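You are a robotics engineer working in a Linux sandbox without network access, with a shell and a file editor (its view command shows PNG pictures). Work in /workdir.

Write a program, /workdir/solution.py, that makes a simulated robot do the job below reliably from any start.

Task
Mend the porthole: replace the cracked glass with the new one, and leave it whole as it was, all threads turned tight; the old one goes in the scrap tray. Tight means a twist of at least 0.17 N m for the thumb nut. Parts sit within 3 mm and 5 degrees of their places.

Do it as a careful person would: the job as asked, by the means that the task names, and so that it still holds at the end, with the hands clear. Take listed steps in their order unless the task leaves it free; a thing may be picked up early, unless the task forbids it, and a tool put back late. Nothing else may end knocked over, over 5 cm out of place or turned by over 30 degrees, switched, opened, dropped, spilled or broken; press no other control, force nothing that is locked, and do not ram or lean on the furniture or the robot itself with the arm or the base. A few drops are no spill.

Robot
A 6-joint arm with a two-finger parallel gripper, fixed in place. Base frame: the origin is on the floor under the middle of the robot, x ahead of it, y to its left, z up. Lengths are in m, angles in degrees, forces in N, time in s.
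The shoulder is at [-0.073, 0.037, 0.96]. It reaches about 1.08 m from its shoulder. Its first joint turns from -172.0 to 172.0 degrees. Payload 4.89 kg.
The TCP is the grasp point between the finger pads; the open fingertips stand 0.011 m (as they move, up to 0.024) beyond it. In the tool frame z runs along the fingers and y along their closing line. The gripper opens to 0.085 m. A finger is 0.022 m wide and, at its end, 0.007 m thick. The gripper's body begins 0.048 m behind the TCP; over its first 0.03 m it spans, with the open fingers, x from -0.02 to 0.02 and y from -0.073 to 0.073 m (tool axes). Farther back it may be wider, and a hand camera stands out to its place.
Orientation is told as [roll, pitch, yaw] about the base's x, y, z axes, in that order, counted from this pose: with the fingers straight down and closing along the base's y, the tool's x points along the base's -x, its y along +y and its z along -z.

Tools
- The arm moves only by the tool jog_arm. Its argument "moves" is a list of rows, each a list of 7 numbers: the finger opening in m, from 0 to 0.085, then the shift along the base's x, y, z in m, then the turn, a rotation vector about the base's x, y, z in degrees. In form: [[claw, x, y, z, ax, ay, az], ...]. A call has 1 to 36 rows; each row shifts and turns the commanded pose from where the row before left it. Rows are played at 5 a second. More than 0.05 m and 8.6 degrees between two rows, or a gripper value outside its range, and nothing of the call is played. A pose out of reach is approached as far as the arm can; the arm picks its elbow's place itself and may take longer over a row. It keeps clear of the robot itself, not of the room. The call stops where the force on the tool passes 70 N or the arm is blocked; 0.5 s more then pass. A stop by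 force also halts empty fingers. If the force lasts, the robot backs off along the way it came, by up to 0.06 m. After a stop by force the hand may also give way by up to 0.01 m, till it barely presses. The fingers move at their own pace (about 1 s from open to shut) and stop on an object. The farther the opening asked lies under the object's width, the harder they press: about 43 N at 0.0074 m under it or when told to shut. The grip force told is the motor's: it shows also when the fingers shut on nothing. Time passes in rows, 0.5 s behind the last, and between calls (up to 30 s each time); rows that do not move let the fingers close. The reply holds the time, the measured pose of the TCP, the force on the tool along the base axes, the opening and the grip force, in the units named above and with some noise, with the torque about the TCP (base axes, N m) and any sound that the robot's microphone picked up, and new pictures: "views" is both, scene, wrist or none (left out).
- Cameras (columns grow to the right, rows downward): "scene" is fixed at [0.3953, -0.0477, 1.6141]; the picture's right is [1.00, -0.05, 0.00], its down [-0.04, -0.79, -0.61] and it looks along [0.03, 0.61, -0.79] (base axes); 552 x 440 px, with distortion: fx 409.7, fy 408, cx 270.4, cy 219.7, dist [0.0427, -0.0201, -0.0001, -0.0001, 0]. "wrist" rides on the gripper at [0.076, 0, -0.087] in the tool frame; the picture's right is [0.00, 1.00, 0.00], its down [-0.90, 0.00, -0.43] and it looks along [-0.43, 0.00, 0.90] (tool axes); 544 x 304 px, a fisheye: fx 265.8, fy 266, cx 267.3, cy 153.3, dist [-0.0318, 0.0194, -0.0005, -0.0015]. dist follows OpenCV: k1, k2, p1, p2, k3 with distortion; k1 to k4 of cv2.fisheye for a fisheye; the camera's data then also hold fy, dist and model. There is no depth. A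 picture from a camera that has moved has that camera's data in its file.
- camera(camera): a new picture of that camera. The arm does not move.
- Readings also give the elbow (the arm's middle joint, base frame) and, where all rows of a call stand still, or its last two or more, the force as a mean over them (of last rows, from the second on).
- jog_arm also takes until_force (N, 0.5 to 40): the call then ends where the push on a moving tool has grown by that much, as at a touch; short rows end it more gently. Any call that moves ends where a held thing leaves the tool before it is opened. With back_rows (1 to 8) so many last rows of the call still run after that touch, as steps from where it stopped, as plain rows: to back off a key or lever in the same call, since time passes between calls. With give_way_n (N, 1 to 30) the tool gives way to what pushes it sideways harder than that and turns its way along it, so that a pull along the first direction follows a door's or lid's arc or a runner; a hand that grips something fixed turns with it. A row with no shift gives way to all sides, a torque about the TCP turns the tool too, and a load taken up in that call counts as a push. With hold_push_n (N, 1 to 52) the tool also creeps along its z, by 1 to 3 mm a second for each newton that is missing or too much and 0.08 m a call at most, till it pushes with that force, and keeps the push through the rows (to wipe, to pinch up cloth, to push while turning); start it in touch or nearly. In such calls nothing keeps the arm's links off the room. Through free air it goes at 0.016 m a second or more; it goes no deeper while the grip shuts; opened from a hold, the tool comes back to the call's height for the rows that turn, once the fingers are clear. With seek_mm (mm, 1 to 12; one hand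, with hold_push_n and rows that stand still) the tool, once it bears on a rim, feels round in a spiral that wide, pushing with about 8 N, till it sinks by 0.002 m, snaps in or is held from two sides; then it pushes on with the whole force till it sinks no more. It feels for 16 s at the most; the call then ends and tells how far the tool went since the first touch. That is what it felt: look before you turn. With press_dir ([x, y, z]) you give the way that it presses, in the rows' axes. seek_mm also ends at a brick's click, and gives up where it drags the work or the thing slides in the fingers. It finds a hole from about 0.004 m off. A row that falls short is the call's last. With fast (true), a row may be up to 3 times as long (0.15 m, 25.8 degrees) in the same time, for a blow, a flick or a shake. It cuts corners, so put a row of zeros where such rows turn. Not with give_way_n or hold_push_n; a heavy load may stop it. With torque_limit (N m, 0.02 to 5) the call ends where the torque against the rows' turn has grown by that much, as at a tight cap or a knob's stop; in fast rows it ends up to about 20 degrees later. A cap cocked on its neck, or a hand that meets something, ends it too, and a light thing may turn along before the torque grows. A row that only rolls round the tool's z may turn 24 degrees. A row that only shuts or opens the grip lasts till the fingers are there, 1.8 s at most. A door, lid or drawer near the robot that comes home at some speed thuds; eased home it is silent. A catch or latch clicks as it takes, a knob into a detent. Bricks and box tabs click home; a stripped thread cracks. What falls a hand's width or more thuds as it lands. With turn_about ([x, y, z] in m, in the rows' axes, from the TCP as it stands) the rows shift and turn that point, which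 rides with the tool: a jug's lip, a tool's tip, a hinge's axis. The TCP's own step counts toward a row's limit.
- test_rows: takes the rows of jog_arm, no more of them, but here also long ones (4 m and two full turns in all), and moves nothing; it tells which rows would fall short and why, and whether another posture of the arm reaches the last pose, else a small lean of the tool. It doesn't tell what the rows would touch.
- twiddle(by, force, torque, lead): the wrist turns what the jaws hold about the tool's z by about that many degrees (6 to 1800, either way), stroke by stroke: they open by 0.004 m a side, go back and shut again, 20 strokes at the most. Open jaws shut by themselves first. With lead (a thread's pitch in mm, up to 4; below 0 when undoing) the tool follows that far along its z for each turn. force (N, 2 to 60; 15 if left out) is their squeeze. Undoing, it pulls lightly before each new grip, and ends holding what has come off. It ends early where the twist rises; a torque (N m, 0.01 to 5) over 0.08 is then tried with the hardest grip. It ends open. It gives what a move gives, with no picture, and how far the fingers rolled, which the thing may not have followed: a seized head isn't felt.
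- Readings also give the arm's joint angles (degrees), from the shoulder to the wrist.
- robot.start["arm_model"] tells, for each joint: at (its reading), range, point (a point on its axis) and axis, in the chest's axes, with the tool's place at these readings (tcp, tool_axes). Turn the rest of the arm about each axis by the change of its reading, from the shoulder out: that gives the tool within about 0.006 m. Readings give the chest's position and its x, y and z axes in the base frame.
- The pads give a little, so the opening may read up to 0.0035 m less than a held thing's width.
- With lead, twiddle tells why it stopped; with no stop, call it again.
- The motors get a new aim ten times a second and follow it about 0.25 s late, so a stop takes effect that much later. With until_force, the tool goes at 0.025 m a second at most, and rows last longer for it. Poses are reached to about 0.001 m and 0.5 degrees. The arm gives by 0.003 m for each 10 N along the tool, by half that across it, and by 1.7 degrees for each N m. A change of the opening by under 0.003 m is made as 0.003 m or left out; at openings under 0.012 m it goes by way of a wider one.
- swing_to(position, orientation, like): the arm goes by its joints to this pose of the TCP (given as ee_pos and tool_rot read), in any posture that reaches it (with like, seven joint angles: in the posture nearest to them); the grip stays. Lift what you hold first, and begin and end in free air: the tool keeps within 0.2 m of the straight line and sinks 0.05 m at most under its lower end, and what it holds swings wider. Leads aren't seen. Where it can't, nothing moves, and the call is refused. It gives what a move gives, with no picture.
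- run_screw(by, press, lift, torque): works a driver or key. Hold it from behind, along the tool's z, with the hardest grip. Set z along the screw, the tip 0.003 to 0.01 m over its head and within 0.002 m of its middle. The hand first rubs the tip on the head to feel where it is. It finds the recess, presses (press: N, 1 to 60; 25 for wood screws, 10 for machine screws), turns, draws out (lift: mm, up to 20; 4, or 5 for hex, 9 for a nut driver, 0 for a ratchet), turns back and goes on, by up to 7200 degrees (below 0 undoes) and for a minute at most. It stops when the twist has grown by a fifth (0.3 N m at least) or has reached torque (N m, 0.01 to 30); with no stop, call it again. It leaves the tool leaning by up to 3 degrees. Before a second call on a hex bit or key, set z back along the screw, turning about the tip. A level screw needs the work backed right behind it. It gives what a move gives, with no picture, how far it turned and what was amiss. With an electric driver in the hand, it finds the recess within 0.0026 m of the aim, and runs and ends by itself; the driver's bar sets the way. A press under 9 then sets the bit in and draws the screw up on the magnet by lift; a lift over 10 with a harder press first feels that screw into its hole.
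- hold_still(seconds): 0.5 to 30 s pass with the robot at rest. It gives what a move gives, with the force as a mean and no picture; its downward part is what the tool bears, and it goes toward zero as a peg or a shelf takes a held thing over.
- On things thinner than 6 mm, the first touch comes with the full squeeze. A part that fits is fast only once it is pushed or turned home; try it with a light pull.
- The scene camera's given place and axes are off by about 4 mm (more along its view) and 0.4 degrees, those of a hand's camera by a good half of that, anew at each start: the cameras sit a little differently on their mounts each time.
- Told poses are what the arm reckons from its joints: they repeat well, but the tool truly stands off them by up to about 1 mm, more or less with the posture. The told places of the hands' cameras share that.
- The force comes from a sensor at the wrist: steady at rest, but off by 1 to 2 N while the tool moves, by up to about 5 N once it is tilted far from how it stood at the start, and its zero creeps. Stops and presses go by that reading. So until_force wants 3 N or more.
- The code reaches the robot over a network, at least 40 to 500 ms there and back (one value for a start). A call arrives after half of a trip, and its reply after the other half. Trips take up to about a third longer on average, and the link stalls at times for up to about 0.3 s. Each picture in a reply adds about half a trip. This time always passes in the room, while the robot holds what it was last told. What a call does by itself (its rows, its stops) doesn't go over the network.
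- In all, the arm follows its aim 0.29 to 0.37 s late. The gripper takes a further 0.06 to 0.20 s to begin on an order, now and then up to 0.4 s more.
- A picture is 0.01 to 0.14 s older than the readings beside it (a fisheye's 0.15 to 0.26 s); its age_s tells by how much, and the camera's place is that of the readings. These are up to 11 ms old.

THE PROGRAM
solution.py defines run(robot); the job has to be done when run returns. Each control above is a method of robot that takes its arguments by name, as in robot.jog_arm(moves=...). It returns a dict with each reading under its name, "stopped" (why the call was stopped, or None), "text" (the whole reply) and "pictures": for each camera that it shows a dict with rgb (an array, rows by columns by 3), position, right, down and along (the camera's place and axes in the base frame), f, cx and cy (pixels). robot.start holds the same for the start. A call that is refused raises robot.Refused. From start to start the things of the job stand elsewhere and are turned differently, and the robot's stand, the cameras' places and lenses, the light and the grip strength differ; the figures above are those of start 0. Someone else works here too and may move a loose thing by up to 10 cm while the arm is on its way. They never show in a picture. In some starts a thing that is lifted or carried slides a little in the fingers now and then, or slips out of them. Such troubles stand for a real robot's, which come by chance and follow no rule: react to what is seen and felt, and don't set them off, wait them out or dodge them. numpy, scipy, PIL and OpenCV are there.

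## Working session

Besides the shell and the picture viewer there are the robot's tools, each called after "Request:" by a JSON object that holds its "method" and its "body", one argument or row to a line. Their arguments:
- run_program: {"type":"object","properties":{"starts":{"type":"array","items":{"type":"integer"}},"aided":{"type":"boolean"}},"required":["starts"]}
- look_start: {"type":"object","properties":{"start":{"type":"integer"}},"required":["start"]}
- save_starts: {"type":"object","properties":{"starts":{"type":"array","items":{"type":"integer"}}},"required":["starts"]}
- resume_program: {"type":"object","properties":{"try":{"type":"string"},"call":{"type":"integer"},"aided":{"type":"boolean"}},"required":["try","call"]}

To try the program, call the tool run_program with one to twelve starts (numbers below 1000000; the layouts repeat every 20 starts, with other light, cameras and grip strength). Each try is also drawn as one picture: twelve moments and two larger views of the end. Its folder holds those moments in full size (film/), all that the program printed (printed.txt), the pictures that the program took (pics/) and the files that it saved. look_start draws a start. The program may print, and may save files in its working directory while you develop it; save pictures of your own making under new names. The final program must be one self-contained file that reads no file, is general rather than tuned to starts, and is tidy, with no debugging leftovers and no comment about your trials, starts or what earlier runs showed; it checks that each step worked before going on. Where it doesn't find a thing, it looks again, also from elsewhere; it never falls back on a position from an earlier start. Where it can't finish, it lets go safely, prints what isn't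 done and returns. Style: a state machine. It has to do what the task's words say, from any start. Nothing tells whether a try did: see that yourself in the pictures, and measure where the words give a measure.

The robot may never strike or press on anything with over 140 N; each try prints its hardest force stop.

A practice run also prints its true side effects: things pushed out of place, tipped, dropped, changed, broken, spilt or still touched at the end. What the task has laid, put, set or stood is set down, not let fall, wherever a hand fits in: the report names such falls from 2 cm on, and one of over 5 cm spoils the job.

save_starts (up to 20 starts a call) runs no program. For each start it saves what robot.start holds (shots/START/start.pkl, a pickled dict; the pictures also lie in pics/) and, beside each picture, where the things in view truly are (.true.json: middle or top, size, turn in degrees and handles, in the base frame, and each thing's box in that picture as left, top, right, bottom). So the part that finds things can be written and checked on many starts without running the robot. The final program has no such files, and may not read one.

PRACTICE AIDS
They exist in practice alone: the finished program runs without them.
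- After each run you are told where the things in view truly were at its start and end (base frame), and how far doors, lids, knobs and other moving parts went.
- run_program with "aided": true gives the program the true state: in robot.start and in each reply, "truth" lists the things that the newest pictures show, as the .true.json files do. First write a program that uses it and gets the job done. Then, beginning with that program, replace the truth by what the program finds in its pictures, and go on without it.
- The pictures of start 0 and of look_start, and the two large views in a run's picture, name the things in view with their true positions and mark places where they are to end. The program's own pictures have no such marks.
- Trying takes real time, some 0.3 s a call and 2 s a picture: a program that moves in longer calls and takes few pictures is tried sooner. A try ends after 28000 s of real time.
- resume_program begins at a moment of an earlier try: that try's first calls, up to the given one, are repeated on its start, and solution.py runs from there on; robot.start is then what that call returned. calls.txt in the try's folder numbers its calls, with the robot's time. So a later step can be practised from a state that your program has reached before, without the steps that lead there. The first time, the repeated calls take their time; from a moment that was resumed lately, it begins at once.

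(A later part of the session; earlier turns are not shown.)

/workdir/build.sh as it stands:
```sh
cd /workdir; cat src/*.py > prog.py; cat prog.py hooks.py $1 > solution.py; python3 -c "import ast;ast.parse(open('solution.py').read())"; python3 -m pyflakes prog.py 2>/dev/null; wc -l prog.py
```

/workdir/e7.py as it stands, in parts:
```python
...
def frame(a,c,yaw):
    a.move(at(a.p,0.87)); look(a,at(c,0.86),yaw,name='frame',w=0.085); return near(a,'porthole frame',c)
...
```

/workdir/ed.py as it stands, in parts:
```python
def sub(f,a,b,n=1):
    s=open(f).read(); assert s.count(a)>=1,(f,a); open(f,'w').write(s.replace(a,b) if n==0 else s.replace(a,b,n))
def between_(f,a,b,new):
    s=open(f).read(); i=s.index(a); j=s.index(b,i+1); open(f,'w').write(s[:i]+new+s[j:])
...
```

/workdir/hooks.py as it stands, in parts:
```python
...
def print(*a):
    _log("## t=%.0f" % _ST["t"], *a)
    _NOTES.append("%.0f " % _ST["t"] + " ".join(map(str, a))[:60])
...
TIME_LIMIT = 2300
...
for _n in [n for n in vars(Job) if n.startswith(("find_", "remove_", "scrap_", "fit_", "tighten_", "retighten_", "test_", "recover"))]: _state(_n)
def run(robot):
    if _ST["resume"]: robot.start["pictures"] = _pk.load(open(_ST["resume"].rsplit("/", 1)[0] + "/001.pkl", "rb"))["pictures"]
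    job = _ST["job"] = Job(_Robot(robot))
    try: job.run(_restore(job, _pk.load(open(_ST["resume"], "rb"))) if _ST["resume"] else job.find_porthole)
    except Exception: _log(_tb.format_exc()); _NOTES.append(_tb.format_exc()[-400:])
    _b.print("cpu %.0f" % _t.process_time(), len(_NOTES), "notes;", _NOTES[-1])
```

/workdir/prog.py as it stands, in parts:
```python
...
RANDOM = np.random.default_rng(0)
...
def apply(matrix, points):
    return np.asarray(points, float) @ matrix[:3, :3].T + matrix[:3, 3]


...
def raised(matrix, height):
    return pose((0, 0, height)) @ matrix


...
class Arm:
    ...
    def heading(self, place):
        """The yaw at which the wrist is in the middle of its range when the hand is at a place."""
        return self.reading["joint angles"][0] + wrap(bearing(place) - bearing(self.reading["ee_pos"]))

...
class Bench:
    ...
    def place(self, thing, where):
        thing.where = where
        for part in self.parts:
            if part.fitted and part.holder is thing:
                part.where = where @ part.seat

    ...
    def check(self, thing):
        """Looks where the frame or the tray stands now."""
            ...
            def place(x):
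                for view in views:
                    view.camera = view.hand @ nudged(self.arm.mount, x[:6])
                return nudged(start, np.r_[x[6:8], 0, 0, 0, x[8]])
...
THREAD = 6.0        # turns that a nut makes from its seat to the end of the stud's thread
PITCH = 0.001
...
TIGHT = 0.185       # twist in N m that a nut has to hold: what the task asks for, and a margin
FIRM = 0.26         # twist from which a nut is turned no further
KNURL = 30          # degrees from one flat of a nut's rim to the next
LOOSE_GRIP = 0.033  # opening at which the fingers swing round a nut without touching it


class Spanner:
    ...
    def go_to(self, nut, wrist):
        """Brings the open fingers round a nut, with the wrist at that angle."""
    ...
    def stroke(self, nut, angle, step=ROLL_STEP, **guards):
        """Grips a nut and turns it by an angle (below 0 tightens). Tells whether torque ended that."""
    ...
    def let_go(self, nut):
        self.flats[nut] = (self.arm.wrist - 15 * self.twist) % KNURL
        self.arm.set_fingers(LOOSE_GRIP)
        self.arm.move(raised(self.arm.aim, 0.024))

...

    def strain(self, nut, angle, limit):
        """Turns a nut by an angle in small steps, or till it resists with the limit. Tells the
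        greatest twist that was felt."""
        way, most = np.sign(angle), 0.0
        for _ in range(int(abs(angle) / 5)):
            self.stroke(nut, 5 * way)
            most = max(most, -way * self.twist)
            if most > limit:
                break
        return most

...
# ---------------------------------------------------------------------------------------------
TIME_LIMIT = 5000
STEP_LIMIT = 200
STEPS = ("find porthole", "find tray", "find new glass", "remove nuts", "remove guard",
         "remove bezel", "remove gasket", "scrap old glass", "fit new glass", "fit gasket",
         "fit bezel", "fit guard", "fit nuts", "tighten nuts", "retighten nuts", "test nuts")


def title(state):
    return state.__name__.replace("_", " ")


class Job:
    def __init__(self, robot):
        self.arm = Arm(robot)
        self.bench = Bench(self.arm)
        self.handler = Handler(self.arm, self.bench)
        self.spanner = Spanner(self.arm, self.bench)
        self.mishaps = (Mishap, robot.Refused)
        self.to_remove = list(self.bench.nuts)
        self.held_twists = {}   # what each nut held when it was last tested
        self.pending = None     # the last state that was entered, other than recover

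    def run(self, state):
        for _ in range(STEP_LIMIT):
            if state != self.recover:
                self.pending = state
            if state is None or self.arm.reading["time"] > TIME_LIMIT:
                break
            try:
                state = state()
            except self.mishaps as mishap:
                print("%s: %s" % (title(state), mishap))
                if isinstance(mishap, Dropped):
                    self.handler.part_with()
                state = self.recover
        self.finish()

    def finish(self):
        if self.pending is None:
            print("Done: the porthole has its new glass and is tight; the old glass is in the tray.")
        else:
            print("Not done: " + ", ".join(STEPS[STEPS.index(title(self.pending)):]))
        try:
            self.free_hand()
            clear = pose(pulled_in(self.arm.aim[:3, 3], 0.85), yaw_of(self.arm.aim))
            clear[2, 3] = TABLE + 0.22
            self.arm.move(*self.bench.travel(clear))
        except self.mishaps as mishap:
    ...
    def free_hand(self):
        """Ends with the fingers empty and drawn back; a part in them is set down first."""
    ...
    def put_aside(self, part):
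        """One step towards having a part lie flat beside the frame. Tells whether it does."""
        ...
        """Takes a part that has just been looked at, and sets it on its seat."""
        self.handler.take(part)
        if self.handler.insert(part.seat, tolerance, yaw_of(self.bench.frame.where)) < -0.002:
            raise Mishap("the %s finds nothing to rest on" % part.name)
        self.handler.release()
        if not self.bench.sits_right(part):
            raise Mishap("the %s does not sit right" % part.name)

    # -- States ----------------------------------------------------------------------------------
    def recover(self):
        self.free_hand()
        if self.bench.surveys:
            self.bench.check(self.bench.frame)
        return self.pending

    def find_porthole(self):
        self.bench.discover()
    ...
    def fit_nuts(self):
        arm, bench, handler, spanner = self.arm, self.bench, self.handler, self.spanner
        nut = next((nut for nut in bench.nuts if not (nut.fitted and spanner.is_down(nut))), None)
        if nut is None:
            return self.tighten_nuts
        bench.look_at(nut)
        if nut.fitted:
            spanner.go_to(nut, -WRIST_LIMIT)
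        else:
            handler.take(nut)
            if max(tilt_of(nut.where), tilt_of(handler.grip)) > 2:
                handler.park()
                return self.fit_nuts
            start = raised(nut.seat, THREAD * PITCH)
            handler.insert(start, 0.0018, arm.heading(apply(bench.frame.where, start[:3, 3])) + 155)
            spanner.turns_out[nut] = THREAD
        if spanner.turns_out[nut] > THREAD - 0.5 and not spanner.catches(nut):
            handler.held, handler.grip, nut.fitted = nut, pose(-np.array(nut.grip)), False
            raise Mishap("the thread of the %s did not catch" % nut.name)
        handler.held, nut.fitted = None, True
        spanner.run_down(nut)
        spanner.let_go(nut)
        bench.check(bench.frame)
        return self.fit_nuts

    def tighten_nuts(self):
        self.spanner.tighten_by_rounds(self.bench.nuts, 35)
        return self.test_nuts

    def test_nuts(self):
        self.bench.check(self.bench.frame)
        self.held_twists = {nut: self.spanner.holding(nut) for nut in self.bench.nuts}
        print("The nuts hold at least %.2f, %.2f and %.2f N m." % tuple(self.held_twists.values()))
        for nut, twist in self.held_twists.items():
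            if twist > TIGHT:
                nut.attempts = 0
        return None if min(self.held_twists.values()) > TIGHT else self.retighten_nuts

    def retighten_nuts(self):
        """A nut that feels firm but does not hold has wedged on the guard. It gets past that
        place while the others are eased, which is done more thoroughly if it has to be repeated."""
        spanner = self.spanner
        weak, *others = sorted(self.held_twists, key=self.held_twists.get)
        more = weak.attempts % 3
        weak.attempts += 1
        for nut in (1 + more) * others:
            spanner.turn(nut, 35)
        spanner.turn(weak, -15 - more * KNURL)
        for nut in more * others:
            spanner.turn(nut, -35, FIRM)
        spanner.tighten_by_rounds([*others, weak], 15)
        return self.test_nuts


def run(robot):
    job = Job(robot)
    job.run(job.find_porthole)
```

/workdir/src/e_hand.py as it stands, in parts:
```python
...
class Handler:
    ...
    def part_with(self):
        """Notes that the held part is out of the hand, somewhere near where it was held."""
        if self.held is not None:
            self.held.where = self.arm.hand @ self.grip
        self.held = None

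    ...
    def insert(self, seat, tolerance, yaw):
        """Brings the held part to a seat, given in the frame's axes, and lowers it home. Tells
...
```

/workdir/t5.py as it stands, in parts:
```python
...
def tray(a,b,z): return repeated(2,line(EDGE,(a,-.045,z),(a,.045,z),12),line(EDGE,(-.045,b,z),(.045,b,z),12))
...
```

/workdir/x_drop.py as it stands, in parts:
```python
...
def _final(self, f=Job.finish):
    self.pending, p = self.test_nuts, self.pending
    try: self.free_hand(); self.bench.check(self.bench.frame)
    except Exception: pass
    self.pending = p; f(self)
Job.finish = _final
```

```bash
cd /workdir && cat src/c_arm.py src/e_hand.py
```

```text
# ---------------------------------------------------------------------------------------------
# The arm
# ---------------------------------------------------------------------------------------------
WIDE = 0.085
WRIST_LIMIT = 166
ROLL_STEP = 23.8


class Mishap(Exception):
    """A step went wrong in a way that a new attempt may put right."""


class Dropped(Mishap):
    """The held part left the fingers."""


class Cramped(Mishap):
    """There is no room for the hand."""


class OutOfReach(Mishap):
    """The arm went only as far as it could."""


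def raised(matrix, height):
    return pose((0, 0, height)) @ matrix


def bearing(place):
    return np.degrees(np.arctan2(place[1], place[0]))


def between(start, end, turn, count):
    """Poses that lead in equal steps from start to end while turning so far about the upright."""
    leans = [Rotation.from_matrix((matrix @ pose(yaw=-yaw_of(matrix)))[:3, :3]).as_rotvec()
             for matrix in (start, end)]
    return [nudged(pose(start[:3, 3] + (end - start)[:3, 3] * part, yaw_of(start) + turn * part),
                   np.r_[0, 0, 0, leans[0] + (leans[1] - leans[0]) * part])
            for part in np.arange(1, count + 1) / count]


def hand_points(opening):
    """Points that fill the fingers, the gripper's body and its camera, in the hand's axes."""
    body = [box((-0.02, 0.02), (-0.073, 0.073), (0.048, 0.078)),
            box((-0.04, 0.04), (-0.06, 0.06), (0.078, 0.14)),
            box((-0.06, 0.06), (-0.06, 0.06), (0.14, 0.3)),
            box((-0.1, -0.04), (-0.03, 0.03), (0.075, 0.11))]
    points = []
    for block in finger_blocks(opening) + body:
        shares = box(*[np.linspace(0, 1, count) for count in (6, 6, 6)])
        weights = np.abs(1 - shares[:, None] - box((0, 1), (0, 1), (0, 1))).prod(-1)
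        points.append(weights @ block)
    return np.vstack(points)


class Arm:
    """Moves the hand, and keeps track of its aim, the pose that was last commanded."""

    def __init__(self, robot):
        self.robot = robot
        self.reading = robot.start
        self.opening = WIDE
        self.aim = self.hand
        self.mount = np.linalg.inv(self.hand) @ told_camera(self.reading["pictures"]["wrist"])

    @property
    def hand(self):
        return pose(self.reading["ee_pos"], *self.reading["tool_rot"][::-1])

    @property
    def wrist(self):
        return self.reading["joint angles"][6]

    @property
    def width(self):
        return self.reading["width"]

    def heading(self, place):
        """The yaw at which the wrist is in the middle of its range when the hand is at a place."""
        return self.reading["joint angles"][0] + wrap(bearing(place) - bearing(self.reading["ee_pos"]))

    def turn_to(self, goal):
        """The turn about the upright that reaches a pose within the wrist's range."""
        now = self.reading["joint angles"][0] - self.wrist
        now += wrap(yaw_of(self.aim) - now)
        middle = self.heading(goal[:3, 3])
        return middle + wrap(yaw_of(goal) - middle) - now

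    def rows(self, goals, step, swing=8.3):
        start, turned, path = self.aim, 0.0, [self.aim]
        for goal in goals:
            turn = self.turn_to(goal) - turned
            lean = np.degrees(np.linalg.norm(goal[:3, 2] - start[:3, 2]))
            count = max(np.linalg.norm((goal - start)[:3, 3]) / step, (abs(turn) + 1.2 * lean) / swing)
            path += between(start, goal, turn, max(1, int(np.ceil(count))))
            start, turned = goal, turned + turn
        path = np.array(path)
        shifts = np.diff(np.round(path[:, :3, 3], 4), axis=0)
        turns = Rotation.from_matrix(path[1:, :3, :3] @ path[:-1, :3, :3].transpose(0, 2, 1))
        return np.c_[np.full(len(shifts), self.opening), shifts, turns.as_rotvec(degrees=True)].tolist()

    def still(self, count=1):
        return [[self.opening, 0, 0, 0, 0, 0, 0]] * count

    def play(self, rows, views="none", **guards):
        """Plays rows, and tells whether a guard on force or torque ended them early."""
        for first in range(0, len(rows), 36):
            last = first + 36 >= len(rows)
            self.reading = self.robot.jog_arm(moves=rows[first:first + 36],
                                              views=views if last else "none", **guards)
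            stopped = self.reading["stopped"]
            short = "out of reach" in self.reading["text"]
            for row in rows[first:first + 36]:
                self.aim = nudged(self.aim, np.r_[row[1:4], np.radians(row[4:])])
            if stopped or short:
                self.aim = self.hand
            if stopped and "left the tool" in stopped:
                raise Dropped("the held part slipped out of the fingers")
            if short:
                raise OutOfReach("a move fell short: out of reach")
            if stopped and (not guards or "blocked" in stopped):
                raise Mishap("a move fell short: " + stopped)
            if stopped:
                return True
        return False

    def trim_aim(self):
        """In free air, what lasts of the gap between aim and hand is an error of the aim."""
        turn = Rotation.from_matrix(self.hand[:3, :3] @ self.aim[:3, :3].T).as_rotvec()
        gap = np.r_[(self.hand - self.aim)[:3, 3], turn]
        self.aim = nudged(self.aim, gap * (1 if np.linalg.norm(gap[:3]) > 0.0015 else 0.3))

    def move(self, *goals, step=0.04):
        self.play(self.rows(goals, step))
        self.trim_aim()

    def feel(self, goal, force, step=0.002):
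        """Moves slowly, and tells whether something resisted with that force on the way."""
        return self.play(self.rows([goal], step), until_force=force)

    def reaches(self, *goals):
        rows = self.rows(goals, 0.3, 30)
        return "fall short" not in self.robot.test_rows(moves=rows)["text"]

    def set_fingers(self, opening):
        self.opening = opening
        self.play(self.still())

    def roll_rows(self, angle, step=ROLL_STEP, rise=0.0):
        count = max(1, int(np.ceil(abs(angle) / step)))
        rises = np.diff(np.round(np.linspace(0, rise, count + 1), 4))
        return [[self.opening, 0, 0, float(up), 0, 0, angle / count] for up in rises]

    def roll_wrist(self, angle):
        """Turns the upright hand on the spot till the wrist joint stands at that angle."""
        self.play(self.roll_rows(self.wrist - angle))

    def look(self, *goals):
        """The wrist camera's view after the hand has come to rest at the last of the goals."""
        self.play((self.rows(goals, 0.04) if goals else []) + self.still(2), views="wrist")
        self.trim_aim()
        return View(self.reading["pictures"]["wrist"], self.hand, self.mount, self.width)


# ---------------------------------------------------------------------------------------------
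# Handling the parts
# ---------------------------------------------------------------------------------------------
GAP = 0.007             # how far a carried part keeps above what is under it
BACK_OFF = 0.032        # from how far the fingers come straight at a part, and how far they draw back
DRAG = 0.025            # how far a part is drawn when the fingers have no room round it
NUT_LEAN = (-25, 65)    # how far the hand can be pitched near the table, for its camera and body


def lean_of(grip):
    """By how much a part is pitched in the hand."""
    return np.degrees(np.arctan2(grip[0, 2], grip[2, 2]))


def stretch(hand):
    """How far from the robot the wrist is at a pose of the hand."""
    return np.linalg.norm(apply(hand, 0.24 * UP)[:2])


def righting_pitch(grip):
    """The hand's pitch that stands the held part upright, or else on its rim, and the tilt left."""
    for rest in (0, 90, -90):
        wanted = wrap(rest - lean_of(grip))
        pitch = np.clip(wanted, *NUT_LEAN)
        if abs(wanted - pitch) <= 12:
            return pitch, abs(rest)
    return 0.0, 180


class Handler:
    """Takes, carries and sets down one part at a time."""

    def __init__(self, arm, bench):
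        self.arm, self.bench = arm, bench
        self.held = None
        self.grip = None        # pose of the held part in the hand

    def surroundings(self, part):
        """The relief without the part, and without what may cling to it."""
        return self.bench.relief(part, self.bench.gasket if part is self.bench.bezel else None)

    def choose(self, options, part, margin=0.004, openings=None):
        """Of (cost, hand pose) pairs, the pose that is cheapest, clear of things and in reach.
        Failed attempts at the part bring in an element of chance."""
        relief = self.surroundings(part)
        points = np.vstack([hand_points(gap) for gap in openings or (part.opening, part.width)])
        ranked = []
        for cost, hand in options:
            twist = abs(wrap(yaw_of(hand) - self.arm.heading(hand[:3, 3])))
            filled = apply(hand, points)
            clearance = min(relief.clearance(filled),
                            self.bench.headroom(filled[points[:, 2] > 0.045]).min())
            if twist < (WRIST_LIMIT if tilt_of(hand) < 25 else 125) and clearance > -0.001:
                cost += (twist / 150) ** 2 + 400 * max(0.0, margin - clearance)
                ranked.append((cost + part.attempts * RANDOM.random(), hand))
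        hands = [hand for _, hand in sorted(ranked, key=lambda entry: entry[0])]
        for _ in range(12):
            if not hands:
                break
            hand = hands.pop(0)
            if self.arm.reaches(hovering(hand @ pose(BACK_OFF * UP)), hand):
                return hand
            hands = [other for other in hands if stretch(other) < max(stretch(hand) - 0.005, 0.9)]
        raise Cramped("the hand finds no room for the %s" % part.name)

    def grasps(self, part):
        """The ways to take a loose part, with their costs. Of a leaning part, the level width is
        the easiest to get at. An upright nut is taken aslant only for want of room or reach."""
        options = []
        if isinstance(part, Nut):
            options = [(cost + 6, hand) for cost, hand in self.tumbled_grasps(part)]
            if tilt_of(part.where) > 1:
                return options
        facing = yaw_of(part.where if part.folds else self.bench.frame.where)
        for spin in range(0, 360, 120 if part.folds else 15):
            for flip in (0, 180):
                hand = part.where @ pose(yaw=spin) @ pose(part.grip, flip)
                cost = abs(wrap(yaw_of(hand) - facing)) / 200 + 8 * abs(hand[2, 1])
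                options += [(cost, hand), (cost + 3, hand @ pose(0.003 * UP))]
        return options

    @staticmethod
    def tumbled_grasps(nut):
        """The ways to take a nut across its rim. Those are cheapest from which it can be set down
        nearest to upright; the others only serve to bring it into the open."""
        options = []
        for spin in range(0, 360, 15):
            closing = (nut.where @ pose(yaw=spin))[:3, 1]
            if abs(closing[2]) > 0.55:
                continue
            level = pose(apply(nut.where, nut.waist * UP), bearing(closing) - 90, 0,
                         np.degrees(np.arcsin(closing[2])))
            for pitch in (-15, 0, 15, 30, 45, 60):
                for depth in (0.019, 0.0215, 0.024):
                    hand = level @ pose(pitch=pitch) @ pose(depth * UP)
                    grip = np.linalg.inv(hand) @ nut.where
                    back, rest = righting_pitch(grip)
                    left = abs(wrap(lean_of(grip) + back)) - rest
                    options.append((rest / 20 + (tilt_of(hand) + abs(back)) / 100
                                    + abs(left) / 20 + 60 * depth, hand))
        return options

    def take(self, part):
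        """Takes a part that has just been looked at. Where that cannot be done, or keeps failing,
        it is given more room for the next attempt."""
        try:
            if part.attempts % 3 == 2 and not part.fitted:
                raise Cramped("the %s cannot be taken where it lies" % part.name)
            self.grasp(part)
        except Cramped:
            self.make_room(part)
            raise
        finally:
            part.attempts += 1

    def make_room(self, part):
        """By turns, draws the part towards the open or puts a loose neighbour elsewhere."""
        near = [other for other in self.bench.parts
                if other is not part and not other.fitted and other.where is not None
                and apart(other.where, part.where) < other.radius + part.radius + 0.008]
        if near and part.attempts % 2:
            other = near[RANDOM.integers(len(near))]
            self.bench.locate(other)
            self.grasp(other)
            self.park()
        else:
            self.drag(part)

    def grasp(self, part):
        """Closes the fingers on a part, and lifts it."""
        arm = self.arm
        hand = part.where @ pose(part.grip) if part.fitted else self.choose(
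            self.grasps(part), part, 0.002 if isinstance(part, Nut) else 0.004)
        arm.opening, part.fitted = part.opening, False
        arm.move(*self.bench.travel(hand @ pose(BACK_OFF * UP)))
        if arm.feel(hand, 6, 0.003) and np.linalg.norm((hand - arm.hand)[:3, 3]) > 0.0037:
            raise Mishap("the fingers met something on their way to the %s" % part.name)
        grip = np.linalg.inv(arm.hand) @ part.where
        aside = apply(grip, part.waist * UP)[1]
        grip[1, 3] += np.sign(aside) * part.grip[1] - aside
        arm.set_fingers(part.squeeze)
        if not -0.0045 < arm.width - part.width < 0.002:
            raise Mishap("the fingers did not close on the %s" % part.name)
        self.held, self.grip = part, grip
        self.lift()

    def drag(self, part):
        """Draws a part towards the open, with the shut fingertips pressing lightly on its top."""
        arm, relief = self.arm, self.surroundings(part)
        corners = apply(part.where, part.corners)
        top = corners[corners[:, 2] > corners[:, 2].max() - 0.002].mean(0)

        def crowding(way):
            ahead = corners + np.linspace(0.2, 1, 5)[:, None, None] * polar(DRAG, way)
            heights = relief.height(ahead)
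            return np.maximum(heights - ahead[..., 2], 0).mean() + 0.1 * heights.mean()

        way = min(RANDOM.uniform(0, 360, 12), key=crowding)
        options = [(100 * shift, pose(top + polar(shift, way, finger_reach(0)), yaw))
                   for shift in (0, 0.004, 0.008) for yaw in range(0, 360, 20)]
        hand = self.choose(options, part, 0.002, (0.0,))
        arm.opening = 0.0
        arm.move(*self.bench.travel(raised(hand, 0.012)))
        if arm.feel(raised(hand, -0.006), 4, 0.001):
            arm.feel(pose(polar(DRAG, way)) @ arm.aim, 7, 0.003)
        arm.move(raised(arm.aim, 0.02))

    def clear_height(self, hand, relief):
        """The height of the hand, at that place and turn, at which it and its part are clear."""
        part, where = self.held, hand @ self.grip
        corners = apply(where, part.corners) - part.belly * UP
        points = apply(hand, hand_points(part.width + 0.01))
        ground = relief.highest(apply(where, part.waist * UP), part.radius + 0.008)
        rise = max(ground - corners[:, 2].min(), -relief.clearance(points),
                   -self.bench.headroom(np.vstack([corners, points])).min())
        return hand[2, 3] + rise + GAP

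    def lift(self):
        """Raises the held part clear of what it rested on, or off the studs."""
        arm, part = self.arm, self.held
        rise = self.clear_height(arm.aim, self.surroundings(part)) - arm.aim[2, 3]
        if arm.feel(raised(arm.aim, max(rise, GAP)), 9, 0.003):
            self.release()
            raise Mishap("the %s does not come free" % part.name)

    def carry(self, goal):
        """Carries the held part low over the things on the table, till it is just above the goal."""
        arm, relief = self.arm, self.surroundings(self.held)
        turn, lean = arm.turn_to(goal), abs(tilt_of(goal) - tilt_of(arm.aim))
        count = int(max(apart(arm.aim, goal) / 0.012, (abs(turn) + lean) / 7)) + 1
        path = [arm.aim, *between(arm.aim, goal, turn, count)]
        heights = np.pad([self.clear_height(hand, relief) for hand in path], 1, "edge")
        heights = np.max([heights[:-2], heights[1:-1], heights[2:]], axis=0)
        path = [raised(hand, height - hand[2, 3]) for hand, height in zip(path, heights)]
        if arm.play(arm.rows(path, 0.016), until_force=7 + lean / 20):
            raise Mishap("the %s met something on its way" % self.held.name)
        arm.trim_aim()
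        self.check_held()

    def check_held(self):
        if self.arm.width < self.held.width - 0.0045:
            raise Dropped("the %s is no longer between the fingers" % self.held.name)

    def lower(self, goal, beyond):
        """Lowers the held part till it bears on something. Tells how far above the goal that is."""
        self.arm.feel(raised(goal, -beyond), 4, 0.0015)
        self.check_held()
        return self.arm.hand[2, 3] - goal[2, 3]

    def part_with(self):
        """Notes that the held part is out of the hand, somewhere near where it was held."""
        if self.held is not None:
            self.held.where = self.arm.hand @ self.grip
        self.held = None

    def release(self):
        """Opens the fingers a little and draws them straight back, as far as the arm reaches."""
        arm = self.arm
        opening = min(WIDE, arm.width + 0.012) if self.held is None else self.held.opening
        self.part_with()
        arm.set_fingers(opening)
        with contextlib.suppress(OutOfReach):
            arm.move(arm.aim @ pose(BACK_OFF * UP), step=0.015)

    def resting(self, place, yaw, pitch):
        """The hand's pose at which the held part, or else a fingertip, rests on the level of a place."""
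        part, hand = self.held, pose(yaw=yaw, pitch=pitch)
        where = hand @ self.grip
        fingers = apply(hand, np.vstack(finger_blocks(part.width)))
        hand[:2, 3] = place[:2] - apply(where, part.waist * UP)[:2]
        hand[2, 3] = place[2] - min(apply(where, part.corners)[:, 2].min(), fingers[:, 2].min())
        return hand

    def set_down(self, goal):
        self.carry(goal)
        self.lower(goal, 0.006)
        self.held.attempts = 0
        self.release()

    def park(self):
        """Sets the held part down on the bare table, upright if one turn of the hand can do that."""
        arm, part = self.arm, self.held
        part.where = arm.hand @ self.grip
        pitch, rest = righting_pitch(self.grip)
        spots = self.bench.free_spots(part, max(part.radius + 0.018, 0.034))
        spots = spots[:120:8] if abs(pitch) < 30 else spots[::1 + len(spots) // 40]
        relief, points = self.surroundings(part), hand_points(part.opening)
        options = []
        for spot in spots:
            for turn in range(-180, 180, 20):
                yaw = yaw_of(arm.aim) + turn
                hand, opposite = (self.resting(spot, yaw + half, pitch) for half in (0, 180))
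                twist = abs(wrap(yaw - arm.heading(spot)))
                if rest and (abs(twist - 90) > 25 or relief.clearance(apply(opposite, points)) < 0):
                    continue
                options.append((8 * apart(hand, arm.aim) + abs(turn) / 250, hand))
        self.set_down(self.choose(options, part, 0.001))

    def sight_grip(self, view):
        """Measures how the part sits in the fingers, in which it may have slid."""
        part, own = self.held, [view.in_hand()]
        near = refine(part.marks, self.grip, own, GRIPPED / 4)
        freedom = GRIPPED * ((1, 1, 0.05, 1, 0.05, 1) if isinstance(part, Nut) else 1)
        far = search(part.marks, scattered(self.grip[None], 3000, 1.5 * freedom), own, freedom)[0]
        self.grip = (far if far[1] > near[1] + 0.18 else near)[0]

    def seat_hand(self, seat, yaw):
        """The hand's pose that brings the held part to a seat; at that yaw if the part is round."""
        if self.held.folds:
            return seat @ np.linalg.inv(self.grip)
        hand = pose(yaw=yaw, pitch=-lean_of(self.grip))
        hand[:3, 3] = seat[:3, 3] - (hand @ self.grip)[:3, 3]
        return hand

    def insert(self, seat, tolerance, yaw):
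        """Brings the held part to a seat, given in the frame's axes, and lowers it home. Tells
        how far above the seat it came to rest."""
        arm, frame, part = self.arm, self.bench.frame, self.held
        goal = self.seat_hand(frame.where @ seat, yaw)
        for _ in range(3):
            self.carry(goal)
            view, before = arm.look(), goal
            self.sight_grip(view)
            if not self.bench.follow(frame, [view], least=0.002):
                raise Mishap("the frame is not where it was")
            goal = self.seat_hand(frame.where @ seat, yaw)
            if np.abs(goal - before)[:3, 3].max() < 0.003:
                break
        above = arm.aim[2, 3] - goal[2, 3]
        for shift in [np.zeros(3)] + [polar(0.0013, angle) for angle in (0, 180, 60, 240, 120, 300)]:
            aim = pose(shift) @ goal
            arm.move(raised(aim, above), step=0.004)
            height = self.lower(aim, 0.005)
            if height < tolerance:
                part.attempts = 0
                return height
            above = height + 0.003
            arm.move(raised(arm.aim, 0.003), step=0.004)
        raise Mishap("the %s does not go home" % part.name)
```

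```bash
cd /workdir && cp -r src src_v18 && cat ed.py && cat > e1.py <<'EOF'
from ed import *
between_(F, "    def strain(self, nut, angle, limit):", "\n\n# ---------------------------------------------------------------------------------------------\n# The job", '''    def strain(self, nut, angle, limit=np.inf):
        """Turns a nut by an angle in small steps, or till it resists with the limit. Tells the
        greatest twist that was felt."""
        way, most = np.sign(angle), 0.0
        for _ in range(int(abs(angle) / 5)):
            self.stroke(nut, 5 * way)
            most = max(most, -way * self.twist)
            if most > limit:
                break
        return most

    def turn(self, nut, angle, limit=np.inf):
        """Goes to a nut and strains it. Tells whether it felt firm."""
        self.go_to(nut, self.flats[nut])
        most = self.strain(nut, angle, limit)
        self.let_go(nut)
        return most > FIRM

    def tighten_by_rounds(self, nuts):
        """Goes round and round the nuts, so that the parts under them are not drawn askew."""
        for _ in range(15):
            nuts = [nut for nut in nuts if not self.turn(nut, -35, FIRM + 0.04)]

    def slacken_by_rounds(self, nuts):
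        for _ in range(6):
            if not sum(self.turn(nut, NOTCH + 5) for nut in nuts):
                break

    def holding(self, nut):
        """Turns a nut as hard as the fingers can, and tells the twist that it then takes to start
        it back. That counts only if the nut is firm again at the same place."""
        self.go_to(nut, self.flats[nut] - 4 * KNURL)
        held = 0.0
        for _ in range(2):
            self.stroke(nut, -2 * KNURL)
            self.strain(nut, -35, FIRM)
            back = self.strain(nut, 10)
            if self.strain(nut, -10) > FIRM - 0.03:
                held = back
                break
        self.let_go(nut)
        return held
''')
sub(F, '''KNURL = 30          # degrees from one flat of a nut's rim to the next
''', '''KNURL = 30          # degrees from one flat of a nut's rim to the next
NOTCH = 45          # degrees from one place where a nut can bind on the guard to the next
PLAY = 30           # degrees that a nut turns freely between two such places
''')
sub(F, '''TIME_LIMIT = 5000
STEP_LIMIT = 200
STEPS = ("find porthole", "find tray", "find new glass", "remove nuts", "remove guard",
         "remove bezel", "remove gasket", "scrap old glass", "fit new glass", "fit gasket",
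         "fit bezel", "fit guard", "fit nuts", "tighten nuts", "retighten nuts", "test nuts")
''', '''TIME_LIMIT = 8000
STEP_LIMIT = 250
TEST_LIMIT = 15
STEPS = ("find porthole", "find tray", "find new glass", "remove nuts", "remove guard",
         "remove bezel", "remove gasket", "scrap old glass", "fit new glass", "fit gasket",
         "fit bezel", "fit guard", "fit nuts", "tighten nuts")
''')
between_(F, "        self.held_twists = {}   # what each", "        try:\n            self.free_hand()\n            clear", '''        self.held_twists = {}   # what each nut held when it was last tested
        self.tests = 0
        self.to_do = STEPS
        self.pending = None     # the last state that was entered, other than recover

    def run(self, state):
        for _ in range(STEP_LIMIT):
            if state is None or self.arm.reading["time"] > TIME_LIMIT:
                break
            if state != self.recover:
                self.pending = state
            if title(state) in STEPS:
                self.to_do = STEPS[STEPS.index(title(state)):]
            try:
                state = state()
            except self.mishaps as mishap:
                print("%s: %s" % (title(state), mishap))
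                if isinstance(mishap, Dropped):
                    self.handler.part_with()
                state = self.recover
        self.finish()

    def finish(self):
        if self.to_do:
            print("Not done: " + ", ".join(self.to_do))
        else:
            print("Done: the porthole has its new glass and is tight; the old glass is in the tray.")
''')
sub(F, '''            start = raised(nut.seat, THREAD * PITCH)
            handler.insert(start, 0.0018, arm.heading(apply(bench.frame.where, start[:3, 3])) + 155)
''', '''            start = raised(nut.seat, THREAD * PITCH)
            yaw = arm.heading(apply(bench.frame.where, start[:3, 3])) + 155
            handler.insert(start, 0.0018, yaw - (RANDOM.uniform(0, NOTCH) if self.tests else 0))
''')
between_(F, "    def tighten_nuts(self):", "\n\ndef run(robot):", '''    def tighten_nuts(self):
        self.spanner.tighten_by_rounds(self.bench.nuts)
        return self.test_nuts

    def test_nuts(self):
        self.bench.check(self.bench.frame)
        held = self.held_twists = dict.fromkeys(self.bench.nuts, 0.0)
        for nut in 2 * list(held):
            if held[nut] <= TIGHT:
                held[nut] = self.spanner.holding(nut)
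        print("The nuts hold at least %.2f, %.2f and %.2f N m." % tuple(held.values()))
        self.tests += 1
        if min(held.values()) > TIGHT:
            self.to_do = ()
        if not self.to_do or self.tests == TEST_LIMIT:
            return None
        return self.retighten_nuts if self.tests % 3 else self.slacken_nuts

    def retighten_nuts(self):
        """A nut that feels firm but does not hold binds on the guard. It gets past that place
        while little load is on: so all are eased, and the one that binds hardest goes first."""
        spanner, held = self.spanner, self.held_twists
        order = self.by_binding()
        behind = [nut for nut in order if held[nut] <= TIGHT]
        for nut in sorted(held, key=held.get):
            spanner.turn(nut, PLAY)
        if order[-1] not in behind:
            spanner.turn(order[-1], NOTCH)
            behind.append(order[-1])
        for nut in behind:
            spanner.turn(nut, -NOTCH)
        return self.tighten_nuts

    def slacken_nuts(self):
        self.spanner.slacken_by_rounds(self.bench.nuts)
        return self.take_off_nut

    def take_off_nut(self):
        """Started anew on its thread, a nut binds at other places."""
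        self.to_do = STEPS[-2:]
        return self.fit_nuts if self.put_aside(self.by_binding()[0]) else self.take_off_nut
''')
sub(F, '''    # -- States ------''', '''    def by_binding(self):
        """The nuts, from the one that bears most at the last place where it binds short of tight."""
        return sorted(self.held_twists, key=lambda nut: -(self.held_twists[nut] % TIGHT))

    # -- States ------''')
EOF
python3 e1.py && bash build.sh && sed -n '/def between_/,$p' ed.py | head -20; cat t10.py; cat x_t.py; cat x_drop.py | head -60
```

```text
def sub(f,a,b,n=1):
    s=open(f).read(); assert s.count(a)>=1,(f,a); open(f,'w').write(s.replace(a,b) if n==0 else s.replace(a,b,n))
def between_(f,a,b,new):
    s=open(f).read(); i=s.index(a); j=s.index(b,i+1); open(f,'w').write(s[:i]+new+s[j:])
A,B,C,D,E,F=['src/'+x for x in('a_vision.py','b_things.py','c_arm.py','d_find.py','e_hand.py','f_job.py')]
1929 prog.py
def between_(f,a,b,new):
    s=open(f).read(); i=s.index(a); j=s.index(b,i+1); open(f,'w').write(s[:i]+new+s[j:])
A,B,C,D,E,F=['src/'+x for x in('a_vision.py','b_things.py','c_arm.py','d_find.py','e_hand.py','f_job.py')]
import re,sys
run,t0,t1=sys.argv[1],float(sys.argv[2]),float(sys.argv[3]); t=0; out=[]
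for l in open('runs/%s/log.txt'%run):
    m=re.match(r'  c\d+ t=(\S+)',l)
    if m: t=float(m[1]); continue
    if not t0<=t<=t1: continue
    m=re.match(r'STRAIN (\w+) nut (\S+) idle (\S+) most (\S+): (.*)',l)
    if m:
        v=[int(x)-round(100*float(m[3])) for x in m[5].split()]; s=-1 if float(m[2])>0 else 1
        out.append('%s%s(%s)'%('ABC'[['first','second','third'].index(m[1])],'<' if s<0 else '>',' '.join(str(s*x) for x in v)))
    elif l.startswith('== STATE'): out.append('\n'+l.split()[2]+' %.0f:'%t)
    elif l.startswith('PROF COUNT'): out.append(re.sub(r'\] \[80.*','',l[11:].strip())+']')
print(' '.join(out))

_CNT = {}; _Y = {}
def _stroke(self, nut, angle, *a, f=Spanner.stroke, **k):
    w = self.arm.wrist; r = f(self, nut, angle, *a, **k); _CNT[nut] = _CNT.get(nut, 0) + self.arm.wrist - w; return r
Spanner.stroke = _stroke
def _cat(self, nut, f=Spanner.catches): _CNT[nut] = 0; return f(self, nut)
Spanner.catches = _cat
def _count(job, tag):
    job.arm.opening = WIDE
    for _ in range(2):
        job.bench.check(job.bench.frame)
        ts = [min([t for t in _ST["truth"] if t["name"] == "thumb nut"], key=lambda t: np.linalg.norm(np.array(t["centre"]) - n.where[:3, 3])) for n in job.bench.nuts]
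        if len({id(t) for t in ts}) == 3: break
    fy = [t for t in _ST["truth"] if t["name"] == "porthole frame"][0]["yaw"]
    for n, t in zip(job.bench.nuts, ts):
        y = t["yaw"] - fy; c = _CNT[n] - 2160
        if n in _Y: c += wrap(_Y[n][0] - y - (c - _Y[n][1]))
        _Y[n] = (y, c); _CNT[n] = c + 2160
    _log("PROF COUNT", tag, [round(_CNT[n] - 2160) for n in job.bench.nuts], [round(1000 * t["centre"][2]) for t in ts], [(t["yaw"] - fy, t["tilt"]) for t in _ST["truth"] if t["name"] == "porthole guard"], "t=%.0f" % _ST["t"])

def _tn(self, f=Job.tighten_nuts):
    r = f(self); _count(self, "stalled"); return r
_tn.__name__ = "tighten_nuts"; Job.tighten_nuts = _tn
def _tr(self, f=Job.retighten_nuts):
    r = f(self); _count(self, "again"); return r
_tr.__name__ = "retighten_nuts"; Job.retighten_nuts = _tr
def _te(self, f=Job.test_nuts):
    r = f(self)
    if r is None:
        _count(self, "DONE")
        if _ST["t"] < _AGAIN:
            for n in self.bench.nuts: self.spanner.loosen(n, 40)
            for n in self.bench.nuts:
                self.spanner.go_to(n, 150); self.spanner.stroke(n, float(np.clip(_CNT[n] - 2160 + 110 + 30 * RANDOM.random(), 10, 300))); self.spanner.let_go(); self.spanner.turns_out[n] = SHORT
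            return self.tighten_nuts
    return r
_te.__name__ = "test_nuts"; Job.test_nuts = _te
_AGAIN = 1450; TIME_LIMIT = 1900

import os as _os
_RNG = np.random.default_rng(int.from_bytes(_os.urandom(4), "little"))
_DROPS = {}
def _carry(self, goal, f=Handler.carry):
    job = _ST["job"]; part = self.held; key = (part.name, job.pending.__name__[:3])
    chance = _CHANCE(part)
    if _DROPS.get(key, 0) >= _MOST or _RNG.random() > chance: return f(self, goal)
    arm = self.arm; play = arm.play
    def cut(rows, **k):
        arm.play = play
        n = int(_RNG.integers(0, len(rows))); _DROPS[key] = _DROPS.get(key, 0) + 1
        for r in rows[n:]: r[0] = min(WIDE, part.width + 0.008)
        arm.opening = min(WIDE, part.width + 0.008)
        play(rows[:n + 2], **k); _log("DROP", part.name, n, len(rows), _f(arm.hand @ self.grip))
        raise Dropped("let fall on purpose")
    arm.play = cut
    try: f(self, goal)
    finally: arm.play = play
Handler.carry = _carry
def _final(self, f=Job.finish):
    self.pending, p = self.test_nuts, self.pending
    try: self.free_hand(); self.bench.check(self.bench.frame)
    except Exception: pass
    self.pending = p; f(self)
Job.finish = _final
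```

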